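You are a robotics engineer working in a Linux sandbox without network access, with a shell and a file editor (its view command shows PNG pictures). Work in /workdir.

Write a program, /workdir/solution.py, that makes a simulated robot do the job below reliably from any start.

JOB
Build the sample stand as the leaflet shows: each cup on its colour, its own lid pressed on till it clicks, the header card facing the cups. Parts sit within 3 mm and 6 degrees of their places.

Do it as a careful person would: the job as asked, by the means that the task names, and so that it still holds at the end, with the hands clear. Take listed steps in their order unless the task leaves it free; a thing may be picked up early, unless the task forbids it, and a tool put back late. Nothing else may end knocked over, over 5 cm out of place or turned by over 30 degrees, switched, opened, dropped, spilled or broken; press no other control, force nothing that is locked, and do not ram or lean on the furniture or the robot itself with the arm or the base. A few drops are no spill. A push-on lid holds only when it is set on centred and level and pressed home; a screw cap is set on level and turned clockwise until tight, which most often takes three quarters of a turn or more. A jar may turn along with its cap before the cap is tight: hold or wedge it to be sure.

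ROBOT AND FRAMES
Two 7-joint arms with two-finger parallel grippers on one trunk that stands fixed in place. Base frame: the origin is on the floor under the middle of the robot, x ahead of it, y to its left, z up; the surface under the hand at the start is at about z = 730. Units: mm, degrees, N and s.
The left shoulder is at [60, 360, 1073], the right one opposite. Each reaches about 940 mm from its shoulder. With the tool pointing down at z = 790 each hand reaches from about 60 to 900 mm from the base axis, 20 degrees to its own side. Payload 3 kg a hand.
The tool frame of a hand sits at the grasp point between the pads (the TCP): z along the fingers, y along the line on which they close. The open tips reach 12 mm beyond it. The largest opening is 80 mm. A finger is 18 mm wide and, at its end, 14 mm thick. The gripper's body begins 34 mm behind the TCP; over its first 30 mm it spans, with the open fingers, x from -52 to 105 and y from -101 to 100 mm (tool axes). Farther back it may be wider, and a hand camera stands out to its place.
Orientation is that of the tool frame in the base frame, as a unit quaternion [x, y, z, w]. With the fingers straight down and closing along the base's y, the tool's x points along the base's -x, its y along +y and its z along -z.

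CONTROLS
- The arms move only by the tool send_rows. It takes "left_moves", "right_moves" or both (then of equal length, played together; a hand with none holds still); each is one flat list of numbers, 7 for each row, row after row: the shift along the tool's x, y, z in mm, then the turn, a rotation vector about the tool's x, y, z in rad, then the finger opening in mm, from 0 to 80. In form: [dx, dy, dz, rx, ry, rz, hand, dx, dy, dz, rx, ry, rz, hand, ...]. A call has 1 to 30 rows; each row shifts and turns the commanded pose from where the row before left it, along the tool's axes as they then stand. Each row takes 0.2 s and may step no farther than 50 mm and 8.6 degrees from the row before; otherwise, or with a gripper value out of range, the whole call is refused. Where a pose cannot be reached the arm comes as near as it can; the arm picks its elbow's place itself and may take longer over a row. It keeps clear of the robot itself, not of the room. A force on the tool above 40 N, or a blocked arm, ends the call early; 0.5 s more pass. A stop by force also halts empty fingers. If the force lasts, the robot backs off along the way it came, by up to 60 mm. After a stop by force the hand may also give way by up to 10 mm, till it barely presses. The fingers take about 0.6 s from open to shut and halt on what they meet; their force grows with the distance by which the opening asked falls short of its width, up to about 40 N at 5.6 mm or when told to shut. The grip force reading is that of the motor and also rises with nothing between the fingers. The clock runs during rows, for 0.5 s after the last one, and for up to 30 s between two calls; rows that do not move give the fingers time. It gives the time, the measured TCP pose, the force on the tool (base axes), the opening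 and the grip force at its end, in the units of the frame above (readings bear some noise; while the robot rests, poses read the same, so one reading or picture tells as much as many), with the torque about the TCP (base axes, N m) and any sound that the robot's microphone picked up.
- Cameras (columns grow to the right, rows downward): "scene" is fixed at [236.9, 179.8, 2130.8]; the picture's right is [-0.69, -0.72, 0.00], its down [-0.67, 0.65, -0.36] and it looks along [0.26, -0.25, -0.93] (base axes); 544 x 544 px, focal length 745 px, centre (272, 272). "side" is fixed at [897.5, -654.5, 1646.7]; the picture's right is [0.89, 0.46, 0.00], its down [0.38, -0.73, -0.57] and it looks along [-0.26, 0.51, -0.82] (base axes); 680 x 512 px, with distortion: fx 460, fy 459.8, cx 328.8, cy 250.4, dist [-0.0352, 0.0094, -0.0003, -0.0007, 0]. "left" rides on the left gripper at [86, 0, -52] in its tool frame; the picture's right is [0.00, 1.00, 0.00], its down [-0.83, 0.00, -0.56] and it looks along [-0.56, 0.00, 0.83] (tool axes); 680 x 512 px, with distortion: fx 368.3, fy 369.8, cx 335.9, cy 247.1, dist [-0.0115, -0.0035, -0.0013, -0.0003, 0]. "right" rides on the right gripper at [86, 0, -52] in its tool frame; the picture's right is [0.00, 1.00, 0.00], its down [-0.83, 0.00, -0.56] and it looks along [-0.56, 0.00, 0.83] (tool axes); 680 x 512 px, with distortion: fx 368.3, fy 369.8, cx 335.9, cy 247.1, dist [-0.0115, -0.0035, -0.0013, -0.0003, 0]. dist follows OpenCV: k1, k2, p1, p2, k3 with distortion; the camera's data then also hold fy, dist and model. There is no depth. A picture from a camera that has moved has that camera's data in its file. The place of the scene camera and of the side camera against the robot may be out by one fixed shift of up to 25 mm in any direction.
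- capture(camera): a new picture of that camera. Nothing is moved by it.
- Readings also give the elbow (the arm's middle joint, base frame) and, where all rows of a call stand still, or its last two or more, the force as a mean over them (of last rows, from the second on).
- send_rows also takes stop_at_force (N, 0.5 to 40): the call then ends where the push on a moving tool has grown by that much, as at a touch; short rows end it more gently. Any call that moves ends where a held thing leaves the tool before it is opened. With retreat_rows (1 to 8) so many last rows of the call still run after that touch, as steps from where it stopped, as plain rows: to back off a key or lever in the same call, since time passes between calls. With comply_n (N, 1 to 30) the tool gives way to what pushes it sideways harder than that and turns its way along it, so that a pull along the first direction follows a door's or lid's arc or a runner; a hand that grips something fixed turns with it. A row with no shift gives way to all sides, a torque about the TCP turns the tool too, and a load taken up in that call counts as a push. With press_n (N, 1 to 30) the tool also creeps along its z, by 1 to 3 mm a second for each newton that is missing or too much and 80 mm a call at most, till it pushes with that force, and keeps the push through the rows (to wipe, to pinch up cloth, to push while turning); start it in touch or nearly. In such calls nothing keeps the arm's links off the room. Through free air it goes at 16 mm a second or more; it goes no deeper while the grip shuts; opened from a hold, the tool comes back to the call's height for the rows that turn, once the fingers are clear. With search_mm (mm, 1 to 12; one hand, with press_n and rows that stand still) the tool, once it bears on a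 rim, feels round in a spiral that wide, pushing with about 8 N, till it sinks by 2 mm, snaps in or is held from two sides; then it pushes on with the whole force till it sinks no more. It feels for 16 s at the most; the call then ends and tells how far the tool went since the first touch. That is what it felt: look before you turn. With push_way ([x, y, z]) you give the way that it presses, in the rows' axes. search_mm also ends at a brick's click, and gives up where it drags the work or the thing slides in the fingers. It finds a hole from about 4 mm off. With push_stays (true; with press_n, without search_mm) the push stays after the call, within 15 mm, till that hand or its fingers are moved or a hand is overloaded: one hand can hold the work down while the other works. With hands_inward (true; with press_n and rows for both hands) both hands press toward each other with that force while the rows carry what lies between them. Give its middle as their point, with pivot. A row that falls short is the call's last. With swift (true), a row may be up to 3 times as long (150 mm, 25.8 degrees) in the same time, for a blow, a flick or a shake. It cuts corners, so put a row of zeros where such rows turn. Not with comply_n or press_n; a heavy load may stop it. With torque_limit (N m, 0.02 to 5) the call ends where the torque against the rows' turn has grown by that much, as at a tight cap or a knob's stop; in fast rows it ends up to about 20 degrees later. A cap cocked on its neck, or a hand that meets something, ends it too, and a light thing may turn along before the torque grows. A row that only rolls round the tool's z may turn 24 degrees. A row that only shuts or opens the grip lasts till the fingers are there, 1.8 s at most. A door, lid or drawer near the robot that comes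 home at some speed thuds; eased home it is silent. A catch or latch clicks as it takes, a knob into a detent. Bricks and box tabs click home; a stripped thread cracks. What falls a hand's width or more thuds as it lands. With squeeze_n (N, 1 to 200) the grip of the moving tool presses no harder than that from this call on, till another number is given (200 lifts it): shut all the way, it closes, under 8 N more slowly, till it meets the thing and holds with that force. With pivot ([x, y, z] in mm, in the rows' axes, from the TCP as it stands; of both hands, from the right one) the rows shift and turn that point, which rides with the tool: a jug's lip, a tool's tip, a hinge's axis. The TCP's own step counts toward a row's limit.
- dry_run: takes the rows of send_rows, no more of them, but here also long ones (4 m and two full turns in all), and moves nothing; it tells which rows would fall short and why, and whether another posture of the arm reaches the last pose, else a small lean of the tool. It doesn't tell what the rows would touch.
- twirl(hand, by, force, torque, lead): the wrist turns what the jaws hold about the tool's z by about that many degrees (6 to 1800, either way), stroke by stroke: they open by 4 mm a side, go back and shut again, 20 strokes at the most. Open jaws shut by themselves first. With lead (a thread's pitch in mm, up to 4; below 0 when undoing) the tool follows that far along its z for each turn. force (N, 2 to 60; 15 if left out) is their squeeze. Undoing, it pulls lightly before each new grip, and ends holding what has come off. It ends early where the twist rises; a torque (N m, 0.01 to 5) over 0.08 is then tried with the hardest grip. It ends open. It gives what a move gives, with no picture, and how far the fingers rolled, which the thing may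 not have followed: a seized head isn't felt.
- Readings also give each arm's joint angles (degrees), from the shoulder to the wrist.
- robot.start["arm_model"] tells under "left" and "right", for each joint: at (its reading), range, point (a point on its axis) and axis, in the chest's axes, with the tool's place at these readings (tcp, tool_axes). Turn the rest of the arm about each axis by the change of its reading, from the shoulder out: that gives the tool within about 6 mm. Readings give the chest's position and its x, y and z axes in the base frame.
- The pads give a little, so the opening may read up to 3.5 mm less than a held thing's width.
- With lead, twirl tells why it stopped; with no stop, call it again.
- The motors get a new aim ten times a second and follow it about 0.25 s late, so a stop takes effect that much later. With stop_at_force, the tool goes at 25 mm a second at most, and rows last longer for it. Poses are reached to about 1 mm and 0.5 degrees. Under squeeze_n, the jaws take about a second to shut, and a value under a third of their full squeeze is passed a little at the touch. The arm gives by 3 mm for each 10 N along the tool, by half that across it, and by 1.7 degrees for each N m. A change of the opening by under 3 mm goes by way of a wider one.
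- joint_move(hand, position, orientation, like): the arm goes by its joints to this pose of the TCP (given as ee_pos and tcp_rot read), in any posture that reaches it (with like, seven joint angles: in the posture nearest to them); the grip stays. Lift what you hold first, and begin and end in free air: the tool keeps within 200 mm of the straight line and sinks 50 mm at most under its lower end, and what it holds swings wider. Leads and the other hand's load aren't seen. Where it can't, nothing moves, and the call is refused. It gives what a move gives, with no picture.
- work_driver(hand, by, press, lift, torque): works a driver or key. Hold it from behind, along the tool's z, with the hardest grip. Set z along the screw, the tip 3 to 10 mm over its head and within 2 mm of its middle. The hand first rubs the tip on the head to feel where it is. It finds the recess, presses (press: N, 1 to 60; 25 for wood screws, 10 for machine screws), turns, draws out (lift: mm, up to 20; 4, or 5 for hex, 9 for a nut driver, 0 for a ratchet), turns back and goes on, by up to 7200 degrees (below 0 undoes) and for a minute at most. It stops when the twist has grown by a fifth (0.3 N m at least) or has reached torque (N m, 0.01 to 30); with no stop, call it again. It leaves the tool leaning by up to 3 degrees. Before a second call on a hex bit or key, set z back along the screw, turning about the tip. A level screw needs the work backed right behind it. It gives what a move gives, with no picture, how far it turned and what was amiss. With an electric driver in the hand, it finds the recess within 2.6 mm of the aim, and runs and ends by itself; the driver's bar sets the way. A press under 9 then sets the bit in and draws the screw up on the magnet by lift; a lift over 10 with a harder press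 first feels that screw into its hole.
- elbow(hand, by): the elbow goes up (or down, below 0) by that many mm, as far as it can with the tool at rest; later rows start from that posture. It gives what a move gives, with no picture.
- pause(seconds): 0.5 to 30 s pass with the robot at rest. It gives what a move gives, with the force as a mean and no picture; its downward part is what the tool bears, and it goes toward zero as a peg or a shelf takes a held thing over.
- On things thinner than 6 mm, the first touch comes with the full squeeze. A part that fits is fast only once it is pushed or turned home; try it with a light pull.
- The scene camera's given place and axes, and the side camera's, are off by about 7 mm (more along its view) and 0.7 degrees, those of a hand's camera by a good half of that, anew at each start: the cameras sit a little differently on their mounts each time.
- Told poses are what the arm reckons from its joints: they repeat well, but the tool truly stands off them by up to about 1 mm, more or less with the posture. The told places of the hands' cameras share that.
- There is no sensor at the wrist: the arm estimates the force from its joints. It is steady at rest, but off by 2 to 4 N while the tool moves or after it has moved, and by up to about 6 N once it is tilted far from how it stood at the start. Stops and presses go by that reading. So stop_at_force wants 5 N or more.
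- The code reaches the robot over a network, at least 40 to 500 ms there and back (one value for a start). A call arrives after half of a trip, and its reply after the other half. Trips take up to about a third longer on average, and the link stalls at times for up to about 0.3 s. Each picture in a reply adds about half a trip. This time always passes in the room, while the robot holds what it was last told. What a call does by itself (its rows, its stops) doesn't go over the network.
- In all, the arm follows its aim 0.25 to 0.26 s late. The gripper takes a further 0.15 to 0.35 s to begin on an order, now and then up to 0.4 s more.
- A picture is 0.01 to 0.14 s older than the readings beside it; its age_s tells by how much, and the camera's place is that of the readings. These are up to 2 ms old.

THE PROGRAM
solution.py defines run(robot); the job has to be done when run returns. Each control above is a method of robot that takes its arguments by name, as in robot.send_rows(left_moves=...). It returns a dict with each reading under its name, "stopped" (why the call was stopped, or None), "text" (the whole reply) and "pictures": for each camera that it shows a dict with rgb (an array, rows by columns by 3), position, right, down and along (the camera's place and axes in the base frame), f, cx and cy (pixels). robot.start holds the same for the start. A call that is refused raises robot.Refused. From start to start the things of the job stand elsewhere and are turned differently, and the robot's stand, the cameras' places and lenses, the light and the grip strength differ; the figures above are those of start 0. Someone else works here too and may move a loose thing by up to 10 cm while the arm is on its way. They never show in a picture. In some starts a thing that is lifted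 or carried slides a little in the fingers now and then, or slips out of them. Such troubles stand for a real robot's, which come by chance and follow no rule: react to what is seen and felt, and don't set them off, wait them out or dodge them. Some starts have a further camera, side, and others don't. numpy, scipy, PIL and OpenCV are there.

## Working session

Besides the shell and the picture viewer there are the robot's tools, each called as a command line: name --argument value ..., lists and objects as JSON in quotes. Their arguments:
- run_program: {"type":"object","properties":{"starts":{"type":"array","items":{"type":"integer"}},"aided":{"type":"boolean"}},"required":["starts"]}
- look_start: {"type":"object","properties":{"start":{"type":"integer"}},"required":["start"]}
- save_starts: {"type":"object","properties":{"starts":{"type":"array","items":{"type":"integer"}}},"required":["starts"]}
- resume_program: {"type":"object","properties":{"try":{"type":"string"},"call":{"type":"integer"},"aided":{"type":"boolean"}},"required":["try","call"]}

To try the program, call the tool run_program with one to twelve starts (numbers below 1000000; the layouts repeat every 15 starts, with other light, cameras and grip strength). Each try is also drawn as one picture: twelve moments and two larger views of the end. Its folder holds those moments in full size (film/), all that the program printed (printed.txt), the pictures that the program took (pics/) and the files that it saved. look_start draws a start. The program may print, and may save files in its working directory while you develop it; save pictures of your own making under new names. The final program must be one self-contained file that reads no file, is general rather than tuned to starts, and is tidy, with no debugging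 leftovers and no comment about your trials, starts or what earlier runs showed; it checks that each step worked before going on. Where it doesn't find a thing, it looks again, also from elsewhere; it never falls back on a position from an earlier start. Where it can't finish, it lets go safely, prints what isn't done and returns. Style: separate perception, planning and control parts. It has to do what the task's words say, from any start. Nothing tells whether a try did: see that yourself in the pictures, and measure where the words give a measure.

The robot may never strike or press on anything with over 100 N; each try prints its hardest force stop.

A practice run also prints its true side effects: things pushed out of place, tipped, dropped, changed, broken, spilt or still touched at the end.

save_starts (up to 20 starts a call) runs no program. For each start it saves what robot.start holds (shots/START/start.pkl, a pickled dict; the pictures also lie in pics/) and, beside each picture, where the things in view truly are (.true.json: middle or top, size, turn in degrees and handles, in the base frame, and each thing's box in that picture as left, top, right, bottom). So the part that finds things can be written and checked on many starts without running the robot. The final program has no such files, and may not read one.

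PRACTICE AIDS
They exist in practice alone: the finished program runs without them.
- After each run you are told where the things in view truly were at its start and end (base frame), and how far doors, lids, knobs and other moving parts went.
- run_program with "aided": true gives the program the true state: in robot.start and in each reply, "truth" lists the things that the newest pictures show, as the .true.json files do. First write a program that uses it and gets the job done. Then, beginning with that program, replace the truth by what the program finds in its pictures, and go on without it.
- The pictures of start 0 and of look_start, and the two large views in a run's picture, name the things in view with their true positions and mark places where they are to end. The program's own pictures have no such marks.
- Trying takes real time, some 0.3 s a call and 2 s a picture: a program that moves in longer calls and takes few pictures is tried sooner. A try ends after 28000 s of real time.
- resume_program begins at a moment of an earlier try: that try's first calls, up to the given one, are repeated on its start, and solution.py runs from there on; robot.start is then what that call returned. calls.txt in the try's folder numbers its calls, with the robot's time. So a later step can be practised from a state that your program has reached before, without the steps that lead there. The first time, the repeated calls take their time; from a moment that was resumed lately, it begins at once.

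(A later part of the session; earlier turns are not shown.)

```bash
cd /workdir; cat src/h_steps.py
```

```text
# ======================================================================================
# The job: the leaflet's steps
# ======================================================================================

class Assembly(Workbench):

    def aim(self, picture, seat, receiver):
        """Measures the stand, and then the part that offers the seat, which has some play. Returns the seat's pose."""
        self.see_stand(picture)
        goal = self.base.pose @ seat
        if receiver is not None:
            fit = self.see(receiver, [picture], SIDE_PLAY if receiver.kind == 'upright' else PLAY)
            if not fit.good(0.3, 0):
                raise Trouble(f'the {receiver} is not where it was')
            if fit.good():
                goal = fit.pose @ inverse(receiver.pose) @ goal
        return goal

    def insert(self, seat, offset, set_in, receiver):
        """Sets the held part in its seat from an offset and lets go. Where it stops short, it tries a little aside."""
        hold, self.hold.thing.tried_seat = self.hold, seat
        for probe in PROBES:
            goal = self.aim(self.carry(shift(*offset) @ self.base.pose @ seat), seat, receiver)
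            set_in(goal @ shift(*probe))
            if hold.thing.seat is None:
                self.see_stand(self.see_hold())
            if hold.thing.seat is not None or misfit(hold.thing, hold.pose, self.base.pose @ seat) < 6:
                return self.let_go()
            self.back_out()
        raise Trouble(f'the {hold.thing} does not go into its place')

    def check_seated(self, thing, arm):
        """Looks whether a part has stayed in its seat; in doubt, also from another side."""
        self.focus, pictures = thing.middle, [arm.look()]
        self.see_stand(pictures[0])
        if not self.note_seated(thing, pictures):
            high = raised(arm.pose, 40)
            arm.move(high, high @ turn('z', np.copysign(60, roll(arm.side, high))))
            if not self.note_seated(thing, [*pictures, arm.look()]):
                raise Trouble(f'the {thing} has not stayed in its place')

    def mount(self, seat, offset, set_in, receiver):
        hold = self.hold
        self.insert(seat, offset, set_in, receiver)
        self.check_seated(hold.thing, hold.arm)

    def plug(self, seat, depth, receiver, aside=0.0):
        offset = (depth + 15) * UP + aside * self.base.pose[:3, 1]
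        self.mount(seat, offset, lambda goal: self.plug_in(goal, depth), receiver)

    @staticmethod
    def vacant(seats, things):
        return [seat for seat in seats if all(t.seat is None or gap(seat, t.seat)[0] > 50 for t in things)]

    def fit_upright(self, upright):
        seats = [flat(x, ROW_Y, MORTISE_FLOOR) for x in span(MORTISE_X)]
        self.plug(self.fetch(upright, self.vacant(seats, self.uprights)), BASE_TOP - MORTISE_FLOOR, self.base)

    def fit_shelf(self, shelf):
        first, second = sorted((apply(t.seat, [0, 0, SHOULDER]) for t in self.uprights), key=lambda point: point[0])
        x, y, _ = second - first
        seat = flat(*(first + second)[:2] / 2, MORTISE_FLOOR + SHOULDER, np.degrees(np.arctan2(y, x)))
        self.plug(self.fetch(shelf, [seat], self.uprights), UPRIGHT_HEIGHT - SHOULDER, None)

    def fit_peg(self, peg):
        seats = [t.seat @ shift(z=CROSS_HOLE_Z - PEG_SIDE / 2) for t in self.uprights]
        seat = self.fetch(peg, self.vacant(seats, self.pegs), [self.shelf, *self.uprights])
        upright = min(self.uprights, key=lambda upright: gap(upright.seat, seat)[0])
        self.mount(seat, 8 * UP - PEG_RUN_UP * (self.base.pose @ seat)[:3, 1], self.push_peg, upright)

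    def push_peg(self, goal):
        """Nothing stops a peg at its place, and the stand slides easily, so it goes by sight alone."""
        hold, way = self.hold, goal[:3, 1]
        self.line_up(goal, way, PEG_HALF + 11, (0, PEG_HALF, 0))
        for _ in range(4):
            hold.arm.feel((hold.lag(goal, way) + 0.3) * way)
            self.see_stand(self.see_hold())
            goal = self.base.pose @ hold.thing.tried_seat
            if not 1.2 < abs(hold.lag(goal, way)) < PEG_HALF:
                break

    def place_cup(self, cup):
        seat = flat(*apply(self.shelf.seat, [DOT_X[cup.colour], 0, 0])[:2], BASE_TOP)
        self.mount(self.fetch(cup, [seat], [self.shelf]), (SHELF_TOP - BASE_TOP + 15) * UP, self.lower_cup, self.shelf)

    def lower_cup(self, goal):
        self.line_up(goal, -UP, SHELF_TOP - BASE_TOP, tolerance=0.6)
        self.hold.arm.feel(self.hold.lag(goal, -UP) * -UP)

    def fit_lid(self, lid):
        cup = self.cups[COLOURS.index(lid.colour)]
        seat = self.fetch(lid, [raised(cup.seat, CUP_HEIGHT[lid.colour] - LID_OVERLAP)], [cup])
        arm = self.hold.arm
        self.insert(seat, (LID_OVERLAP + 20) * UP, self.set_lid, cup)
        if lid.seat is None:
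            self.press_home(lid, arm)
        self.check_seated(lid, arm)

    def set_lid(self, goal):
        self.line_up(goal, -UP, LID_OVERLAP)
        self.snap_on(self.hold.thing, self.hold.arm, [14])

    def snap_on(self, lid, arm, forces):
        """Comes down on a lid's seat and presses ever harder. The lid counts as mounted once it is heard to snap."""
        snaps = self.link.snaps
        arm.feel(-10 * UP, 5, step=2)
        for force in forces:
            arm.press(-UP, force, 1.0)
            if self.link.snaps > snaps:
                lid.seat = lid.tried_seat
                break

    def press_home(self, lid, arm):
        """Presses with shut fingers on a lid that lies loose on its cup; from its rim they would slide off."""
        picture = arm.look()
        self.see_stand(picture)
        goal, fit = self.base.pose @ lid.tried_seat, self.see(lid, [picture], SEATED)
        if not fit.good(0.45) or misfit(lid, fit.pose, raised(goal, 2)) > 3.5:
            raise Trouble(f'the {lid} lies askew on its cup')
        arm.shut(20)
        arm.slide(apply(goal, [0, 0, LID_HEIGHT + FINGER_TIP + 7]) - arm.pose[:3, 3], step=10)
        self.snap_on(lid, arm, [20, 25, 30])
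        arm.slide(50 * UP)
        arm.open(80)
        if lid.seat is None:
            raise Trouble(f'the {lid} does not snap on')

    def fit_card(self, card):
        if self.dragged and card.pose is not None and card.way_out is None:
            if plans := self.planner.drags(card, self.holder, [(self.card_home, 0)]):
                self.drag(self.choose(plans))
                self.dragged = False
        seat = self.fetch(card, [shift(0, SLOT_Y, SLOT_FLOOR)], [self.holder])
        self.plug(seat, BASE_TOP - SLOT_FLOOR, self.base, 8.0)

    def steps(self):
        order = ((self.fit_upright, self.uprights), (self.fit_shelf, [self.shelf]), (self.fit_peg, self.pegs),
                 (self.place_cup, self.cups), (self.fit_lid, self.lids), (self.fit_card, [self.card]))
        return [(step, thing) for step, things in order for thing in things]

    def pending(self):
        return [(step, thing) for step, thing in self.steps() if thing.seat is None]

    def build(self):
        """Does the steps in their order. After any trouble it frees the hands and looks over the table again."""
        troubles, in_order = Counter(), False
        while pending := self.pending():
            step, thing = pending[0]
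            try:
                if in_order:
                    step(thing)
                else:
                    self.free_hands()
                    self.survey()
                in_order = True
            except Trouble as trouble:
                print(f'Trouble: {trouble}.')
                in_order = False
                troubles[thing] += 1
                if troubles[thing] > 5:
                    break


def run(robot):
    job = Assembly(robot)
    for action in (job.build, job.free_hands):
        try:
            action()
        except Exception as error:
            print(f'Stopped: {error!r}.')
    missing = [str(thing) for _, thing in job.pending()]
    print(f'Not in place: {", ".join(missing)}.' if missing else 'The stand is built.')
```

```bash
cd /workdir; cat src/f_control.py src/d_detect.py
```

```text
# ======================================================================================
# Control: one arm's moves, grip and camera
# ======================================================================================

class Trouble(Exception):
    """A step went wrong in a way that another try may mend."""


class Slip(Trouble):
    """The robot felt a held thing leave the fingers."""


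class Link:
    """The robot, its newest readings, and a count of the snaps and clicks that it has heard."""

    def __init__(self, robot):
        self.robot, self.readings, self.snaps = robot, robot.start, 0

    def call(self, control, **arguments):
        try:
            reply = getattr(self.robot, control)(**arguments)
        except self.robot.Refused as refusal:
            raise Trouble(f'the robot refuses: {refusal}') from refusal
        if 'left_ee_pos' in reply:
            self.readings = reply
        self.snaps += bool(re.search('heard:.*(snap|click)', reply['text']))
        return reply


def rows_through(start, poses, step, angle=8.0):
    """Row steps (mm and rad, along the tool's axes) that lead in straight lines through the poses."""
    rows = []
    for goal in poses:
        change = untwist(inverse(start) @ goal)
        count = int(max(np.linalg.norm(change[:3]) / step, np.linalg.norm(change[3:]) / angle)) + 1
        for index in range(count):
            turned = twist([0, 0, 0, *(change[3:] * index / count)])
            rows.append([*(change[:3] / count @ turned[:3, :3]), *np.radians(change[3:] / count)])
        start = goal
    return rows


class Arm:
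    def __init__(self, link, side):
        self.link, self.side = link, side
        self.camera = Camera()
        self.opening = 80.0
        self.exact = None
        self.first_posture = list(self.read('joint angles'))

    def read(self, name):
        return self.link.readings[f'{self.side}_{name}']

    @property
    def pose(self):
        """The tool's pose; a picture taken since the last move tells its turn more finely than the readings."""
        if self.exact is not None:
            return self.exact
        pose = shift(*self.read('ee_pos'))
        pose[:3, :3] = Rotation.from_quat(self.read('tcp_rot')).as_matrix()
        return pose

    @property
    def width(self):
        return self.read('width')

    @property
    def force(self):
        return np.array(self.read('ft_force'))

    @property
    def roll(self):
        return SIDES[self.side] * (self.read('joint angles')[-1] - ROLL_MIDDLE)

    @property
    def twisted(self):
        """Whether upper arm or forearm have wound themselves far round, toward the ends of their joints."""
        return np.abs(self.read('joint angles')[:5:2]).max() > 105

    def route(self, goal, height):
        return route(self.side, self.pose, goal, height, self.roll)

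    def moves(self, rows):
        return {f'{self.side}_moves': [float(value) for row in rows for value in (*row, self.opening)]}

    def send(self, rows, **options):
        """Plays the rows. Returns the last reply."""
        self.exact = None
        for first in range(0, len(rows), 30):
            reply = self.link.call('send_rows', **self.moves(rows[first:first + 30]), **options)
            if reply['stopped']:
                break
        return reply

    def play(self, rows, **options):
        """Plays rows that nothing should stop."""
        stopped = self.send(rows, **options)['stopped']
        if stopped:
            raise (Slip if 'left the tool' in stopped else Trouble)(f'the {self.side} arm was {stopped}')

    def still(self, count=1, **options):
        return self.send([[0.0] * 6] * count, **options)

    def reaches(self, poses):
        rows = rows_through(self.pose, poses[::-1 - len(poses) // 24][::-1], 400, 70)
        return 'every row is in reach' in self.link.call('dry_run', **self.moves(rows[:30]))['text']

    def move(self, *poses, step=45.0):
        """Moves through free air."""
        self.play(rows_through(self.pose, poses, step))
        distance, angle = gap(self.pose, poses[-1])
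        if distance > 8 or angle > 4:
            raise Trouble(f'the {self.side} arm falls short of its goal')

    def swing(self, goal):
        """Goes by the joints to a pose, in a posture like the first one. Returns whether it could."""
        try:
            self.link.call('joint_move', hand=self.side, position=goal[:3, 3].tolist(), like=self.first_posture,
                           orientation=Rotation.from_matrix(goal[:3, :3]).as_quat().tolist())
        except Trouble:
            return False
        self.exact = None
        return True

    def shift_rows(self, shifts, step):
        return rows_through(self.pose, [shift(*total) @ self.pose for total in np.cumsum(shifts, axis=0)], step)

    def slide(self, *shifts, step=20.0, **options):
        """Shifts the tool along the base's axes and leaves its turn alone."""
        self.play(self.shift_rows(shifts, step), **options)

    def feel(self, way, force=6.0, step=3.0):
        """Moves slowly by a shift or till it touches, and eases a push. Returns how far short it stopped."""
        goal, before, along = self.pose[:3, 3] + way, self.force, way / np.linalg.norm(way)
        self.send(self.shift_rows([way], step), stop_at_force=force)
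        short = (goal - self.pose[:3, 3]) @ along
        if (before - self.force) @ along > 6:
            self.slide(-1.5 * along)
        return short

    def press(self, way, force, seconds=0.6, **options):
        """Pushes in a direction with a force."""
        self.still(round(seconds / 0.2), press_n=force, push_way=(way @ self.pose[:3, :3]).tolist(), **options)

    def settle(self, goal, back, point=(0, 0, 0), tolerance=0.35, tries=5):
        """Brings a point that rides with the tool (in its axes) to its place at the goal. The arm moves in
        small jumps, so it backs off and comes again till it is near enough."""
        way = back / np.linalg.norm(back)
        self.move(goal, step=10.0)
        if gap(goal, self.pose)[1] > 0.55:
            self.move(shift(*back) @ goal, goal, step=10.0)
        for _ in range(tries):
            error = apply(goal, point) - apply(self.pose, point)
            if np.linalg.norm(error - (error @ way) * way) < tolerance and abs(error @ way) < 1.2:
                break
            self.slide(back + 0.75 * error, -back)

    def shut(self, force, opening=0.0):
        """Shuts the fingers with a force, but no farther than to an opening. A light grip needs time to settle."""
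        self.opening = opening
        self.still(2 if force > 8 else 1, squeeze_n=force)
        for _ in range(0 if force > 8 else 6):
            before = self.width
            self.link.call('pause', seconds=1.0)
            if abs(before - self.width) < 0.4:
                break

    def open(self, opening):
        self.opening = float(min(opening, 80))
        self.still(2)

    def look(self):
        data = self.link.call('capture', camera=self.side)['pictures'][self.side]
        picture = Picture(data, self.camera, self.pose, self.width)
        self.exact = picture.tool
        return picture


# ======================================================================================
# Perception: finding the parts
# ======================================================================================

WORK_AREA = np.array([[270, -640], [1000, 640]])
ON_TABLE = (4, 4, FIXED, FIXED, FIXED, 5)
STANDING = (3, 3, 0.4, FIXED, FIXED, 3)
STAND_AT_REST = (1, 1, 0.4, 0.03, 0.03, 0.2)
PLAY = (0.8, 0.8, FIXED, FIXED, FIXED, 0.3)
SIDE_PLAY = (0.8, FIXED, FIXED, FIXED, FIXED, FIXED)
SEATED = (1.5, 1.5, 0.5, 0.6, 0.6, 1)
IN_HAND = (0.5, 0.3, 3, 0.5, 3, 0.5)
SOFT_IN_HAND = (0.05, 0.3, 3, 0.5, 0.5, FIXED)


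def learn_table_tint(camera, pictures, level):
    """The mat is the commonest colour in the middle of the table."""
    spots = lattice(range(370, 830, 12), range(-400, 400, 12), [level])
    hues = []
    for picture in pictures:
        pixels, inside = picture.project(spots)
        hues.append(sample(picture.hues, pixels[inside]))
    hues = np.vstack(hues)
    tint = np.median(hues, axis=0)
    for width in (0.12, 0.06, 0.04):
        tint = np.median(hues[np.abs(hues - tint)[:, :2].max(1) < width], axis=0)
    camera.table_tint = tint


def paint_match(picture, shape, poses, blind, occlusion=False):
    """For each pose and each of the shape's patches: the shares of its spots that are seen with the
    right and with a wrong colour."""
    poses = np.asarray(poses)
    right, wrong = [], []
    for tint, spots, wanted in shape.patches:
        if occlusion:
            spots = spots[shape.faces(spots, apply(inverse(poses[0]), picture.eye))]
        pixels, seen = picture.project(spots @ poses[:, :3, :3].transpose(0, 2, 1) + poses[:, None, :3, 3])
        seen &= ~lookup(blind, pixels)
        agrees = (lookup(picture.tints, pixels) & BIT[tint] > 0) == wanted
        right.append((seen & agrees).sum(1) / max(len(spots), 3))
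        wrong.append((seen & ~agrees).sum(1) / max(len(spots), 3))
    return np.transpose(right), np.transpose(wrong)


def paint_score(picture, shape, poses, blind, occlusion=False):
    right, wrong = paint_match(picture, shape, poses, blind, occlusion)
    return (right - wrong).mean(1)


def blobs(picture, tint, blind, level):
    """The middles and areas, on a level plane, of the picture's patches of one tint."""
    mask = ((picture.tints & BIT[tint] > 0) & ~blind).astype(np.uint8)
    mask = cv2.morphologyEx(mask, cv2.MORPH_OPEN, np.ones((3, 3), np.uint8))
    mask = cv2.morphologyEx(mask, cv2.MORPH_CLOSE, np.ones((3, 3), np.uint8))
    for contour in cv2.findContours(mask, cv2.RETR_LIST, cv2.CHAIN_APPROX_SIMPLE)[0]:
        if cv2.contourArea(contour) > 70:
            moments = cv2.moments(cv2.convexHull(picture.on_level(contour, level)[:, :2].astype(np.float32)))
            middle = np.array([moments['m10'], moments['m01']]) / max(moments['m00'], 1.0)
            if np.all((middle > WORK_AREA[0]) & (middle < WORK_AREA[1])):
                yield middle, moments['m00']


def guesses(thing, views, level):
    """The poses on the table at which patches of colour suggest the thing, the likeliest first."""
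    shape, found = thing.shape, []
    turns = np.array([turn('z', yaw) for yaw in np.arange(0, max(shape.period, 1), min(15, 350 / thing.radius))])
    for picture, blind in views:
        patches = {}
        for tint, point, area in shape.marks:
            if (tint, point[2]) not in patches:
                patches[tint, point[2]] = list(blobs(picture, tint, blind, level + point[2]))
            for middle, size in patches[tint, point[2]]:
                if 0.35 < size / area < 2.6:
                    poses = shift(*middle, level) @ turns @ shift(*-point[:2])
                    scores = paint_score(picture, shape, poses, blind)
                    found.append((scores.max(), poses[scores.argmax()]))
    rated = []
    for _, pose in sorted(found, key=lambda guess: -guess[0])[:70]:
        rated.append((sum(max(0.0, paint_score(p, shape, [pose], blind)[0]) ** 2 for p, blind in views), pose))
    kept = []
    for _, pose in sorted(rated, key=lambda guess: -guess[0]):
        if all(gap(pose, other)[0] > 18 or (shape.period == 360 and gap(pose, other)[1] > 90) for other in kept):
            kept.append(pose)
    return kept


def centre_on_paint(thing, pose, views):
    """Moves a pose over the table to where the thing's colours agree best with the pictures."""
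    views = [(p, blind) for p, blind in views if paint_match(p, thing.shape, [pose], blind)[0].mean() > 0.2]
    for step in (4.0, 1.5):
        yaws = np.arange(-2, 3) * min(3 * step, 60 * step / thing.radius) if thing.shape.period else [0]
        moves = sorted(lattice(step * np.arange(-2, 3), step * np.arange(-2, 3), yaws), key=np.linalg.norm)
        poses = [pose @ flat(x, y, 0, yaw) for x, y, yaw in moves]
        scores = np.zeros(len(poses))
        for picture, blind in views:
            scores += np.maximum(paint_score(picture, thing.shape, poses, blind, True), 0) ** 2
        pose = poses[scores.argmax()]
    return pose


def support(thing, pose, picture, blind, others):
    """From 0 to 1: how well a picture bears out this pose, by colours and by edges."""
    right, wrong = (shares[0] for shares in paint_match(picture, thing.shape, [pose], blind, True))
    seen = right + wrong
    outline = Outline(picture, thing.shape, pose, others)
    if seen.mean() < 0.3 or len(outline) < 20:
        return 0.0
    colours = right[seen > 0.2] / seen[seen > 0.2]
    edges = outline.match(pose, 2.5).hit.mean()
    colours = (colours.mean() + np.quantile(colours, thing.shape.doubtful)) / 2
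    return seen.mean() * np.clip((colours - 0.6) / 0.35, 0, 1) * np.clip((edges - 0.35) / 0.5, 0, 1)


def known(things, itself=None):
    return [(t.shape, t.pose) for t in things if t is not itself and t.pose is not None]


def views_of(pictures, others):
    """Each picture with the pixels that the fingers or other things take up."""
    return [(picture, picture.silhouette([(picture.fingers, picture.hand), *others])) for picture in pictures]


def leans(shape, pose):
    return [pose @ turn('x', angle) for angle in np.arange(-4, 5) * shape.slack / 2] if shape.slack else [pose]


def examine(thing, pose, views, others):
    """Fits a rough pose on the table to the nearest views. Returns their support and the pose."""
    views = [(p, blind) for p, blind in views if paint_score(p, thing.shape, [pose], blind, True)[0] > 0.15]
    views = sorted(views, key=lambda view: np.linalg.norm(view[0].eye - pose[:3, 3]))[:4]
    pictures = [picture for picture, _ in views]
    pose = snap(thing.shape, leans(thing.shape, pose), pictures, grid(4.8, 0.8), others)
    pose = refine(thing.shape, pose, pictures, ON_TABLE, others, (3.5, 3, 2.5, 2)).pose
    return sum(support(thing, pose, p, blind, others) for p, blind in views), pose


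def find(thing, pictures, others, level, hint=None):
    """The support of the pose on the table that the pictures bear out best, and that pose."""
    views = views_of(pictures, others)
    found = [(0.0, None) if hint is None else examine(thing, flat(*hint[:2, 3], level + thing.shape.stand, yaw_of(hint)),
                                                      views, others)]
    for count, pose in enumerate(guesses(thing, views, level + thing.shape.stand)[:14]):
        if count < 4 or max(backing for backing, _ in found) < 0.5:
            found.append(examine(thing, centre_on_paint(thing, pose, views), views, others))
    return max(found, key=lambda entry: entry[0])


def confirm(thing, pose, pictures, others, spread):
    """Fits a pose that is known to a few mm to close pictures."""
    fits = [refine(thing.shape, start, pictures, spread, others)
            for start in (pose, snap(thing.shape, leans(thing.shape, pose), pictures, grid(2.4, 0.4), others))]
    return max(fits, key=lambda fit: fit.agreement)


def fit_on_way(thing, goal, way_out, pictures, others):
    """Fits a part that is in its seat or somewhere on its way in."""
    stops = [shift(*share * way_out) @ goal for share in np.linspace(0, 1, 8)]
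    start = snap(thing.shape, stops, pictures, grid(3, 0.75, np.eye(3)), others)
    return max((confirm(thing, pose, pictures, others, SEATED) for pose in (goal, start)), key=lambda fit: fit.agreement)


def follow(stand, picture, others):
    """Fits the stand to a close picture. A push at one end may have shifted and turned it."""
    fit = confirm(stand, stand.pose, [picture], others, STAND_AT_REST)
    if not fit.good(0.85):
        pivot = shift(*picture.hand[:3, 3])
        turns = [pivot @ turn('z', yaw) @ inverse(pivot) @ stand.pose for yaw in np.arange(-4, 4.1, 0.5)]
        start = snap(stand.shape, turns, [picture], grid(12, 0.75), others)
        pushed = refine(stand.shape, start, [picture], STAND_AT_REST, others)
        if pushed.good(fit.agreement + 0.05):
            fit = pushed
    return fit


def fit_in_hand(shape, held, picture, others, spread):
    """The pose in the tool frame of a shape between the fingers, where it may have slid or swung."""
    hand = picture.hand
    fit = refine(shape, hand @ held, [picture], spread, others, (8, 6, 4, 3, 2, 2), hand)
    if not fit.good(0.65, 0):
        swings = [hand @ turn('y', spread[4] * step) @ held for step in sorted(range(-8, 9), key=abs)]
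        slides = lattice(spread[0] * np.arange(-12, 12.1, 1.5), np.arange(-4, 30, 0.6), [0]) @ [hand[:3, 0], -UP, UP]
        slid = refine(shape, snap(shape, swings, [picture], slides, others), [picture], spread, others, (6, 4, 3, 2, 2), hand)
        if slid.good(fit.agreement + 0.1):
            fit = slid
    return Fit(inverse(hand) @ fit.pose, fit.agreement, fit.points)


class Surroundings:
    """All that stands about besides the parts (leaflet, wall, the neighbours' things), as a height map.
    Space is free where a picture shows the bare table or a part behind it."""

    CELL = 8.0

    def __init__(self, pictures, things, level):
        self.origin = np.array([200.0, -760.0, level])
        count = np.array([112, 190, 42])
        floor = self.origin + self.CELL * lattice(range(count[0]), range(count[1]), [0])
        filled = np.ones((count[2], len(floor)), bool)
        for picture in pictures:
            sight = self._free_sight(picture, things)
            for layer, cells in enumerate(filled):
                open_cells = np.flatnonzero(cells)
                points = floor[open_cells] + [0, 0, layer * self.CELL]
                pixels, inside = picture.project(points)
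                cells[open_cells[inside & (np.linalg.norm(points - picture.eye, axis=1) < lookup(sight, pixels))]] = False
        self.heights = self.CELL * np.cumprod(filled, axis=0).sum(0).reshape(count[:2])
        self._limit_heights()
        solid = self.CELL * np.arange(count[2]) < self.heights[..., None]
        self.room = self.CELL * (ndimage.distance_transform_edt(~solid) - 0.5)

    @staticmethod
    def _free_sight(picture, things):
        """For each pixel, how far its ray is known to meet none of the surroundings."""
        sight = np.where(picture.tints & (BIT['mat'] | BIT['side table']) > 0, 750, 0).astype(np.float32)
        for thing in things:
            if thing.pose is not None:
                behind = 40 if thing.kind == 'card' else thing.radius + 20
                sight[picture.silhouette([(thing.shape, thing.pose)])] = np.linalg.norm(thing.middle - picture.eye) + behind
        sight = cv2.erode(cv2.dilate(sight, np.ones((3, 3))), np.ones((7, 7)))
        _, labels, stats, _ = cv2.connectedComponentsWithStats((sight > 0).astype(np.uint8))
        sight[(stats[labels, cv2.CC_STAT_AREA] < 0.04 * sight.size) | picture.silhouette([(picture.fingers, picture.hand)])] = 0
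        return sight

    def _limit_heights(self):
        """The pictures only bound the heights. Wide things are leaflets that lean back to the wall; the rest is low."""
        free = ndimage.binary_opening(self.heights == 0, np.ones((2, 2)))
        rows = np.arange(len(free))[:, None]
        front = np.maximum.accumulate(np.where(free, rows, -1), axis=0)
        heights = np.where((front >= 0) & ndimage.binary_opening(self.heights > 0, np.ones((2, 2))), self.heights, 0.0)
        wide = ndimage.binary_opening(ndimage.maximum_filter1d(heights > 0, 6, axis=0), np.ones((1, 32))) & (heights > 0)
        ramp = 1.8 * self.CELL * np.cumsum(np.maximum.accumulate(wide, axis=0), axis=0) - 10
        self.heights = np.where(ramp > 0, ramp, np.minimum(heights, 72))
        self.heights[np.flatnonzero(free.sum(1) > 20).max():] = np.inf

    def distance(self, points):
        cells = (points - self.origin) / self.CELL
        return ndimage.map_coordinates(self.room, cells.T, order=1, mode='nearest')
```

```bash
cd /workdir; cat src/e_plan.py
```

```text
# ======================================================================================
# Planning: grips, reach, clearance and routes
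# ======================================================================================

SIDES = {'left': 1, 'right': -1}
DOWN = turn('y', 180)
ARM_LENGTH, WRIST_BEHIND, WRIST_OFFSET = 719.0, 207.0, 88.0
ROLL_MIDDLE, ROLL_RANGE = -45.0, 166.0
FINGER_TIP, FINGER_HALF = 12.0, 9.0
PEG_RUN_UP = PEG_HALF + 26
CLEARANCES = {'upright': 25, 'shelf': 15, 'peg': 15, 'cup': 20, 'lid': 15, 'card': 12}
ARM_CLEARANCE = 50.0


def shoulder(side):
    return np.array([60.0, 360.0 * SIDES[side], 1073.0])


def wrist(side, tool):
    """Where the wrist joint is for one or many poses of the tool, and the way from the tool's axis to it."""
    axis = tool[..., :3, 2]
    behind = tool[..., :3, 3] - WRIST_BEHIND * axis
    way = shoulder(side) - behind
    way -= (way * axis).sum(-1, keepdims=True) * axis
    return behind + WRIST_OFFSET * way, way


def reach_margin(side, tool):
    return ARM_LENGTH - np.linalg.norm(wrist(side, tool)[0] - shoulder(side), axis=-1)


def roll(side, tool):
    """The last joint's turn from the middle of its range, counted about the vertical."""
    way = wrist(side, tool)[1]
    x, y = ((way * tool[..., :3, axis]).sum(-1) for axis in (0, 1))
    return wrap(np.degrees(np.arctan2(y, x)) - SIDES[side] * ROLL_MIDDLE)


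def arm_points(side, tool):
    """Points on the wrist and the near end of the forearm."""
    joint = wrist(side, tool)[0]
    forearm = (shoulder(side) + [0, 0, 150] - joint) / 730
    return np.vstack([joint + 62 * BALL + length * forearm for length in (0, 60, 120)])


def heading(side, tool, near):
    """The tool's yaw, unwrapped the way the wrist has to turn if its roll is near a given one."""
    x, y, _ = tool[:3, 3] - shoulder(side)
    return np.degrees(np.arctan2(y, x)) + near + wrap(roll(side, tool) - near)


def lean_and_yaw(tool):
    """The smallest turn (a rotation vector) from straight down to the tool's axis, and the yaw that remains."""
    axis = np.cross(tool[:3, 2], [0, 0, 1])
    lean = axis / max(np.linalg.norm(axis), 1e-9) * (180 - tilt_of(tool))
    return lean, yaw_of(twist([0, 0, 0, *-lean]) @ tool @ DOWN)


class Course:
    """The way between two poses of a tool, with the wrist turning the way in which it is free. Its steps
    are place, lean and yaw; with steady, the lean is that of the load, which then does not tip on the way."""

    def __init__(self, side, start, goal, start_roll=None, steady=False):
        start_roll = roll(side, start) if start_roll is None else start_roll
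        winding = heading(side, goal, roll(side, goal)) - heading(side, start, start_roll)
        self.side, self.ends = side, np.array([start, goal])
        self.slant = twist([0, 0, 0, *lean_and_yaw(goal)[0] @ goal[:3, :3] * steady])
        (first_lean, first_yaw), (last_lean, last_yaw) = map(lean_and_yaw, self.ends @ inverse(self.slant))
        self.first = np.array([*start[:3, 3], *first_lean, first_yaw])
        self.last = np.array([*goal[:3, 3], *last_lean, first_yaw + winding + wrap(last_yaw - first_yaw - winding)])

    def pose(self, step):
        return twist(step[:6]) @ turn('z', step[6]) @ DOWN @ self.slant

    def strain(self, tools):
        """How much nearer than the ends these poses come to the limits of the arm."""
        reach, spin = min(20, *reach_margin(self.side, self.ends)), max(135, *np.abs(roll(self.side, self.ends)))
        return np.maximum(reach - reach_margin(self.side, tools), 0) + np.maximum(np.abs(roll(self.side, tools)) - spin, 0)


def route(side, start, goal, height, start_roll=None):
    """Poses up to a height, straight across and down."""
    course = Course(side, at_least(start, height), at_least(goal, height), start_roll)
    count = int(np.linalg.norm((course.last - course.first) * [1, 1, 1, 3, 3, 3, 3]) / 120) + 2
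    return [course.pose(step) for step in np.linspace(course.first, course.last, count)] + [goal]


def cheapest_path(tolls, start, goal):
    """The cells of a grid along which the sum of the tolls is least."""
    index = np.arange(tolls.size).reshape(tolls.shape)
    ring_of = np.pad(index, 1, constant_values=-1)
    links = []
    for step in itertools.product((0, 1), (-1, 0, 1), (-1, 0, 1)):
        beside = np.roll(ring_of, np.negative(step), (0, 1, 2))[1:-1, 1:-1, 1:-1]
        links.append((index[beside >= 0], beside[beside >= 0], np.full(np.sum(beside >= 0), np.linalg.norm(step))))
    here, there, lengths = map(np.concatenate, zip(*links))
    graph = sparse.csr_matrix((lengths * (tolls.flat[here] + tolls.flat[there]), (here, there)), (tolls.size,) * 2)
    before = sparse.csgraph.dijkstra(graph, indices=index[start], return_predecessors=True)[1]
    path = [index[goal]]
    while before[path[-1]] >= 0:
        path.append(before[path[-1]])
    return np.transpose(np.unravel_index(path[::-1], tolls.shape))


class Relief:
    """The height of what stands on each small square of the table, a little widened."""

    CELL, STEP = 4.0, 16.0

    def __init__(self, things, surroundings):
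        self.origin = surroundings.origin
        heights = np.kron(np.minimum(surroundings.heights, 400), np.ones((2, 2)))
        for shape, pose in known(things):
            for body, _ in shape.solids:
                corners = apply(pose, body.corners) - self.origin
                outline = cv2.convexHull((corners[:, 1::-1] / self.CELL).round().astype(np.int32))
                heights = np.maximum(heights, cv2.fillConvexPoly(np.zeros_like(heights), outline, corners[:, 2].max()))
        self.heights = ndimage.grey_dilation(heights, size=5).astype(np.float32)

    def lowest(self, side, tool, places, points, clearances):
        """For each place, the least height of a tool so turned at which its points have their clearances,
        and the arm its own."""
        arm = arm_points(side, tool)[::3] - tool[:3, 3]
        offsets, stride = np.r_[points @ tool[:3, :3].T, arm], [self.heights.shape[1], 1]
        clearances = np.r_[clearances, np.full(len(arm), ARM_CLEARANCE)]
        cells, steps = ((xy / self.CELL).round().astype(int) @ stride for xy in (places - self.origin[:2], offsets[:, :2]))
        needed = self.heights.take(cells[:, None] + steps, mode='clip') + np.float32(clearances - offsets[:, 2])
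        return self.origin[2] + needed.max(1)

    def low_route(self, course, points, clearances):
        """Poses between the ends of a course, low over bare table where there is a way, else over the things."""
        xs, ys = np.arange(336, 930, self.STEP), np.arange(-544, 550, self.STEP)
        places = lattice(xs, ys, [0])[:, :2]
        steps = np.linspace(course.first, course.last, int(np.linalg.norm((course.last - course.first)[3:]) / 15) + 2)
        tolls = np.zeros((len(steps), len(xs), len(ys)))
        for step, layer in zip(steps, tolls):
            tools = np.tile(course.pose(step), (len(places), 1, 1))
            tools[:, :2, 3], tools[:, 2, 3] = places, self.lowest(course.side, tools[0], places, points, clearances)
            layer.flat = 1 + (tools[:, 2, 3] - tools[:, 2, 3].min()) / 6 + 2 * course.strain(tools)
        start, goal = ((index % len(steps), np.abs(xs - steps[index, 0]).argmin(), np.abs(ys - steps[index, 1]).argmin())
                       for index in (0, -1))
        cells = cheapest_path(tolls + ndimage.gaussian_filter(tolls, (0, 1, 1)), start, goal)
        path = steps[cells[:, 0]]
        path[1:-1, :2] = places[0] + self.STEP * cells[1:-1, 1:]
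        path[1:-1] = (path[:-2] + path[1:-1] + path[2:]) / 3
        poses = [course.pose(step) for step in path]
        needed = np.array([self.lowest(course.side, pose, pose[None, :2, 3], points, clearances)[0] for pose in poses])
        apart = np.abs(np.subtract.outer(*[np.arange(len(poses))] * 2))
        heights = (needed - 1.5 * self.STEP * np.maximum(apart - 1, 0)).max(1)
        return [shift(z=height - pose[2, 3]) @ pose for pose, height in zip(poses, heights)]


def sledge_path(start, goal):
    """Poses by which the card drags its holder along: it can only turn it, and push it at right angles."""
    x, y, _ = (goal - start)[:3, 3]
    length, first = np.hypot(x, y), yaw_of(start)
    square = first + wrap(np.degrees(np.arctan2(y, x)) + 90 - first, 180)
    last = square + wrap(yaw_of(goal) - square)
    keys = np.array([[0, first], [0, square], [1, square], [1, last]])
    path = []
    for before, after in zip(keys, keys[1:]):
        count = int(np.max(np.abs(after - before) * [length / 15, 1 / 8])) + 1
        for share, yaw in np.linspace(before, after, count + 1)[1:]:
            path.append(flat(*(start[:3, 3] + share * np.array([x, y, 0])), yaw))
    return path


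def surface(xs, ys, zs, step):
    """Points on the surface of a box."""
    points = lattice(*(np.linspace(lo, hi, int(np.ceil(abs(hi - lo) / step)) + 1) for lo, hi in (xs, ys, zs)))
    return points[((points == points.min(0)) | (points == points.max(0))).any(1)]


HAND_BOXES = (((span(24), span(101), (-46, -34)), 12), ((span(31), span(101), (-100, -56)), 15),
              (((-52, -25), span(17), (-80, -40)), 14), (((68, 105), span(14), (-75, -35)), 14),
              ((span(50), span(101), (-145, -115)), 30))
HAND_POINTS = np.vstack([*(surface(*box, step) for box, step in HAND_BOXES), lattice((42, 55), [0], (-58, -72)),
                         *(ring(52, z, 16) for z in range(-250, -99, 25))])
SLEDGE_POINTS = np.vstack([surface(span(80), span(2.5), (0, 30), 10), surface(span(40), span(25), (-2, 15), 10)])
BALL = np.vstack([ring(np.cos(a), np.sin(a), 12) for a in np.radians([-75, -45, -15, 15])])


def finger_points(opening):
    tip = surface(span(FINGER_HALF), (0, 14), (-5, FINGER_TIP), 4.7)
    shank = np.vstack([surface(span(10), (y - 10, y), (z, z), 5) for y, z in ((17, -10), (20, -15), (23.5, -20), (27, -26))])
    finger = np.r_[tip, shank] + [0, opening / 2, 0]
    return np.r_[finger, finger * [1, -1, 1]]


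@dataclass
class Grip:
    """The tool's pose in a part's frame. A rough grip serves only to bring the part nearer.
    With a run-up, the part goes into its place along its y from so far away."""
    tool: np.ndarray
    width: float
    cost: float = 0.0
    rough: bool = False
    run_up: float = 0.0


def both_ways(*values):
    return [0] + [sign * value for value in values for sign in (1, -1)]


def from_above(x, y, floor, yaw, lean=0.0):
    """A tool pose over a point with the fingertips down to a floor, leaning about the closing axis."""
    sin, cos = np.sin(np.radians(lean)), np.cos(np.radians(lean))
    return flat(x, y, floor + FINGER_TIP * cos + FINGER_HALF * abs(sin), yaw) @ DOWN @ turn('y', lean)


def grips(thing):
    """The ways to hold a part, leaving out those that its symmetries give."""
    if thing.kind == 'upright':
        return [Grip(flat(0, 0, height, yaw) @ DOWN @ turn('y', lean), width, cost + abs(lean) / 6)
                for yaw, height, width, cost in ((90, 43, 17.6, 0), (0, 44, 21.7, 1.5)) for lean in both_ways(10, 20)]
    if thing.kind == 'shelf':
        return [Grip(from_above(x, 0, 1.7, yaw + half), width, cost)
                for x, yaw, width, cost in ((-4, 0, 57.8, 0), (21.7, 90, 25.5, 6)) for half in (0, 180)]
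    if thing.kind == 'peg':
        found = [Grip(from_above(0, -23, 1.7, -90), PEG_SIDE, run_up=PEG_RUN_UP)]
        for lean in both_ways(10, 20, 28, 34, 39, 44):
            found += [Grip(from_above(0, y, 1.7, 90, lean), PEG_SIDE, abs(lean) / 8 + abs(y) / 15, True) for y in both_ways(12, 23)]
            found.append(Grip(from_above(0, 0, 1.7, 0, lean), 2 * PEG_HALF, abs(lean) / 8 + 3, True))
        return found
    if thing.kind == 'cup':
        height = max(SHELF_TOP - BASE_TOP + FINGER_TIP + 2.5, CUP_HEIGHT[thing.colour] - 4)
        return [Grip(flat(0, 0, height + abs(lean) / 8) @ DOWN @ turn('y', lean), 2 * CUP_RADIUS[thing.colour],
                     abs(lean) / 5, abs(lean) > 10) for lean in both_ways(8, 18)]
    if thing.kind == 'lid':
        return [Grip(from_above(0, 0, 1.3, 0, lean), 2 * LID_RADIUS[thing.colour], abs(lean) / 5, lean != 0)
                for lean in both_ways(8, 15, 24)]
    found = [Grip(flat(x, 0, CARD_HEIGHT - depth, yaw) @ DOWN @ turn('y', lean), 5.0, cost + abs(x) / 30 + abs(lean) / 8)
             for depth, cost in ((21, 0), (10, 4)) for x in both_ways(44, 65)
             for yaw in (0, 180) for lean in both_ways(15, 30)]
    return [grip for grip in found if fits_hand(thing, grip.tool)]


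def fits_hand(thing, tool):
    """Whether the hand's body keeps off the part that it holds."""
    points = apply(inverse(tool), thing.shape.points)
    return all(Convex.box(*box).distance(points).min() > 4 for box, _ in HAND_BOXES)


def symmetries(thing):
    return [turn('z', yaw) for yaw in range(0, 360, thing.shape.period or 15)]


@dataclass
class Pick:
    """How a hand takes a part: it comes down to a pose, and shuts there or at a second one."""
    side: str
    grip: Grip
    tool: np.ndarray
    opening: float
    cost: float
    second: np.ndarray = None


@dataclass
class Plan:
    """A pick, the poses through which the part then goes, and the parts that have to make way first."""
    thing: Thing
    pick: Pick
    path: list
    cost: float
    obstacles: list = ()

    @property
    def target(self):
        return self.path[-1]


class Planner:
    """Chooses arm, grip and wrist turn so that a part can be taken and set down without touching anything."""

    def __init__(self, things, surroundings, level, failures):
        self.things, self.surroundings, self.level, self.failures = things, surroundings, level, failures

    def room(self, points, ignore=()):
        """How far the points are from the parts and the surroundings."""
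        least = self.surroundings.distance(points).min()
        for thing in self.things:
            if thing.pose is not None and thing not in ignore:
                near = points[np.linalg.norm(points - thing.middle, axis=1) < thing.radius + 25]
                if len(near):
                    least = min(least, thing.shape.distance(apply(inverse(thing.pose), near)).min())
        return min(least, 25.0)

    def clearance(self, side, tool, opening, thing, ignore=()):
        """The least room round the hand while it comes straight down to a pose at which it holds the thing."""
        rise = lattice([0], [0], (0, 14, 28, 45, 70))[:, None]
        body = np.vstack([apply(tool, HAND_POINTS), arm_points(side, tool)])
        fingers = apply(tool, finger_points(opening))
        return min(self.room((fingers + rise).reshape(-1, 3), [thing, *ignore]),
                   self.room((body + rise[::2]).reshape(-1, 3), [thing, *ignore]) - 4, body[:, 2].min() - self.level - 4)

    def cost(self, side, tool, opening, thing, ignore=()):
        """How awkward a pose is; infinite where it can't be taken. With the tool leaning far, the elbow's
        swing widens the wrist's range."""
        margin, spare = reach_margin(side, tool), ROLL_RANGE - abs(roll(side, tool))
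        if margin < (0 if spare > -6 else 10) or (spare < 10 and tilt_of(tool) > 155):
            return np.inf
        room = self.clearance(side, tool, opening, thing, ignore)
        if room < 1.0:
            return np.inf
        return (max(0, 35 - margin) ** 2 / 300 + max(0, 42 - spare) ** 2 / 250 + max(0, 16 - room) ** 2 / 30
                + max(0, -SIDES[side] * tool[1, 3]) / 200)

    def placing_cost(self, side, pose, grip, thing, ignore):
        return max(self.cost(side, pose @ shift(y=-back) @ grip.tool, grip.width + 8, thing, ignore)
                   for back in {0, grip.run_up / 2, grip.run_up})

    def picks(self, thing, side, grip, ignore=()):
        """The ways to take the part with this grip. Fingers that come askew turn a peg or an upright
        straight as they shut."""
        skews = [0]
        if thing.kind in ('peg', 'upright') and grip.width < 20:
            skews = both_ways(9, 18, 27) if grip.run_up else both_ways(9, 18, 27, 36)
        elif thing.kind == 'peg':
            skews = both_ways(5, 10)
        found = []
        for symmetry in symmetries(thing):
            tool, ways = thing.pose @ symmetry @ grip.tool, []
            for skew, (play, extra) in itertools.product(skews, ((14, 0), (6, 2))):
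                cost = grip.cost + abs(skew) / 6 + extra
                if cost < min((way.cost for way in ways), default=np.inf):
                    angle, centre = np.radians(abs(skew)), shift(*tool[:3, 3])
                    opening = min(80, grip.width / np.cos(angle) + 2 * FINGER_HALF * np.tan(angle) + play)
                    askew = centre @ turn('z', skew) @ inverse(centre) @ tool
                    ways.append(Pick(side, grip, askew, opening, cost + self.cost(side, askew, opening, thing, ignore)))
            if thing.kind == 'card':
                ways += self.tipping_picks(thing, side, grip)
            for way in ways:
                way.cost += 6 * sum(max(gap(way.tool, tool)) < 8 for tool in self.failures)
            found.append(min(ways, key=lambda way: way.cost))
        return [way for way in found if np.isfinite(way.cost)]

    def tipping_picks(self, card, side, grip):
        """A hand that leans outward reaches farther; it then tips card and holder toward itself."""
        toward = np.sign(apply(inverse(card.pose), shoulder(side))[1])
        edge, top = shift(0, toward * HOLDER_HALF, -CARD_SEAT), shift(*grip.tool[:3, 3])
        found = []
        for angle in range(3, 22, 3):
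            tool = card.pose @ top @ turn('x', -toward * 1.5 * angle) @ inverse(top) @ grip.tool
            second = card.pose @ edge @ turn('x', -toward * angle) @ inverse(edge) @ grip.tool
            opening = 17 + 0.6 * angle
            cost = max(self.cost(side, pose, opening, card) for pose in (tool, second))
            found.append(Pick(side, grip, tool, opening, grip.cost + 1 + angle / 3 + cost, second))
        return found

    def plans(self, thing, targets, ignore=(), rough=False):
        """The plans that bring a part to one of the (pose, cost) targets, the cheapest first."""
        found = []
        for grip in sorted(grips(thing), key=lambda grip: grip.cost):
            if (grip.rough and not rough) or grip.cost > min((plan.cost for plan in found), default=np.inf) + 1:
                continue
            for side in SIDES:
                picks = self.picks(thing, side, grip)
                places = self.placings(side, grip, thing, targets, ignore) if picks else []
                pairs = [Plan(thing, pick, [pose], pick.cost + cost
                              + abs(roll(side, pick.tool) - roll(side, pose @ grip.tool)) / 300)
                         for pick in picks for cost, pose in places]
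                found += sorted(pairs, key=lambda plan: plan.cost)[:3]
        return sorted(found, key=lambda plan: plan.cost)

    def viewpoints(self, point, sides):
        """Hands and their poses from which the cameras see a point from four sides, near by."""
        views = []
        for side, yaw in itertools.product(sides, range(0, 360, 15)):
            tool = flat(*point[:2], self.level + 165, yaw) @ shift(-25) @ DOWN
            if np.isfinite(cost := self.cost(side, tool, 80, None)):
                views.append((cost, yaw, side, tool))
        chosen = []
        for view in sorted(views, key=lambda view: view[0]):
            if all(abs(wrap(view[1] - other[1])) > 70 for other in chosen):
                chosen.append(view)
        return sorted(((side, tool) for _, _, side, tool in chosen), key=lambda view: (view[0], roll(*view)))

    def placings(self, side, grip, thing, targets, ignore=()):
        """The (cost, pose) pairs of those (pose, cost) targets at which a hand can let go of a part."""
        places = [(extra + self.placing_cost(side, pose, grip, thing, ignore), pose) for pose, extra in targets]
        return sorted((place for place in places if np.isfinite(place[0])), key=lambda place: place[0])

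    def carrying_route(self, side, start, start_roll, goal, thing, held):
        """Poses by which a hand brings its load to a goal, keeping it low, so that it can't fall far."""
        corners = thing.shape.corners()
        load = apply(held, surface(*zip(corners.min(0), corners.max(0)), 12) if thing.shape.period else corners)
        points = np.vstack([load, finger_points(30), HAND_POINTS])
        clearances = np.where(np.arange(len(points)) < len(load), CLEARANCES[thing.kind], 12.0)
        return Relief(self.things, self.surroundings).low_route(Course(side, start, goal, start_roll, True), points, clearances)

    def free_spots(self, thing):
        """Places on the table with room round the part that both arms reach, the roomiest first."""
        spots = lattice(range(380, 740, 24), range(-288, 289, 24), [self.level + 8])
        room = self.surroundings.distance(spots)
        for other in self.things:
            if other is not thing and other.pose is not None:
                height = other.middle[2] - self.level
                room = np.minimum(room, other.shape.distance(apply(inverse(other.pose), spots + [0, 0, height - 8])) - height / 2)
        margins = np.array([min(reach_margin(side, shift(*spot) @ DOWN) for side in SIDES) for spot in spots])
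        merit = np.minimum(room, thing.radius + 55) + np.minimum(margins, 40)
        order = [i for i in np.argsort(-merit) if room[i] > thing.radius + 8 and margins[i] > 5]
        kept = []
        for spot in spots[order]:
            if all(np.linalg.norm(spot - other) > 60 for other in kept):
                kept.append(spot)
        return [shift(x, y, self.level) for x, y, _ in kept]

    def best_picks(self, thing, ignore=()):
        """The few easiest ways to take a part at all."""
        found = []
        for grip in sorted(grips(thing), key=lambda grip: grip.cost):
            if grip.cost < min((pick.cost for pick in found), default=np.inf) + 1:
                found += [pick for side in SIDES for pick in self.picks(thing, side, grip, ignore)]
        return sorted(found, key=lambda pick: pick.cost)[:4]

    def relays(self, thing, targets, ignore=()):
        """Plans that set the part down where a second plan can take it to its target."""
        here = thing.pose
        for spot in self.free_spots(thing)[:6] if self.best_picks(thing) else ():
            stops = []
            for yaw in range(0, thing.shape.period or 1, 45):
                thing.pose = spot @ turn('z', yaw)
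                onward = self.plans(thing, targets, ignore)
                if onward:
                    stops += [(thing.pose @ symmetry, onward[0].cost) for symmetry in symmetries(thing)]
            thing.pose = here
            found = self.plans(thing, stops, rough=True) if stops else []
            if found:
                return found
        return []

    def asides(self, thing, path):
        """Plans that set a part down away from a path."""
        spots = [spot for spot in self.free_spots(thing) if min(gap(spot, pose)[0] for pose in path) > 130]
        return self.plans(thing, [(spot @ symmetry, 0) for spot in spots[:3] for symmetry in symmetries(thing)], rough=True)

    def unblockings(self, thing, targets, ignore, loose):
        """Plans that set aside a loose part which keeps the hands from this one or from its targets."""
        places = [thing.pose, *(pose for pose, _ in targets[:4])]
        for other in sorted(loose, key=lambda other: min(gap(other.pose, pose)[0] for pose in places))[:4]:
            here, other.pose = other.pose, None
            helps = self.plans(thing, targets, ignore) or self.relays(thing, targets, ignore)
            other.pose = here
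            if helps and (found := self.asides(other, places)):
                return found
        return []

    def drags(self, card, holder, goals):
        """Plans that drag the card in its holder to one of the (pose, cost) goals."""
        lids = [t for t in self.things if t.kind == 'lid' and t.pose is not None and t.seat is None]
        least = min(8, self.room(apply(card.pose, SLEDGE_POINTS), [card, holder, *lids]) - 1)
        courses = []
        for goal, cost in goals:
            path = sledge_path(card.pose, goal)
            swept = np.vstack([apply(pose, SLEDGE_POINTS) for pose in path])
            if self.room(swept, [card, holder, *lids]) > least:
                obstacles = [lid for lid in lids if lid.shape.distance(apply(inverse(lid.pose), swept)).min() < 10]
                courses.append((cost + len(path) / 6 + 3 * len(obstacles), path, obstacles))
        picks = [pick for grip in grips(card) if grip.cost < 3 for side in SIDES
                 for pick in self.picks(card, side, grip) if pick.second is None]
        found = []
        for cost, path, obstacles in sorted(courses, key=lambda course: course[0]):
            for pick in picks:
                worst = max(self.cost(pick.side, pose @ pick.grip.tool, pick.opening, card) for pose in path[::-3])
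                if np.isfinite(worst):
                    found.append(Plan(card, pick, path, cost + pick.cost + worst, obstacles))
            if len(found) > 8:
                break
        return sorted(found, key=lambda plan: plan.cost)

    def clearings(self, thing, card, holder):
        """Plans that drag the card out of the way to a part."""
        picks = self.best_picks(thing, [card, holder])
        here, goals = card.pose, []
        for distance, bearing, yaw in itertools.product(range(50, 251, 40), range(0, 360, 30), range(-90, 91, 30)):
            goal = here @ turn('z', bearing) @ shift(distance) @ turn('z', yaw - bearing)
            if picks and goal[0, 3] < here[0, 3] + 20:
                card.pose = goal
                goals.append((goal, min(self.cost(p.side, p.tool, p.opening, thing, [holder]) for p in picks)))
        card.pose = here
        return self.drags(card, holder, [(goal, cost) for goal, cost in goals if np.isfinite(cost)])
```

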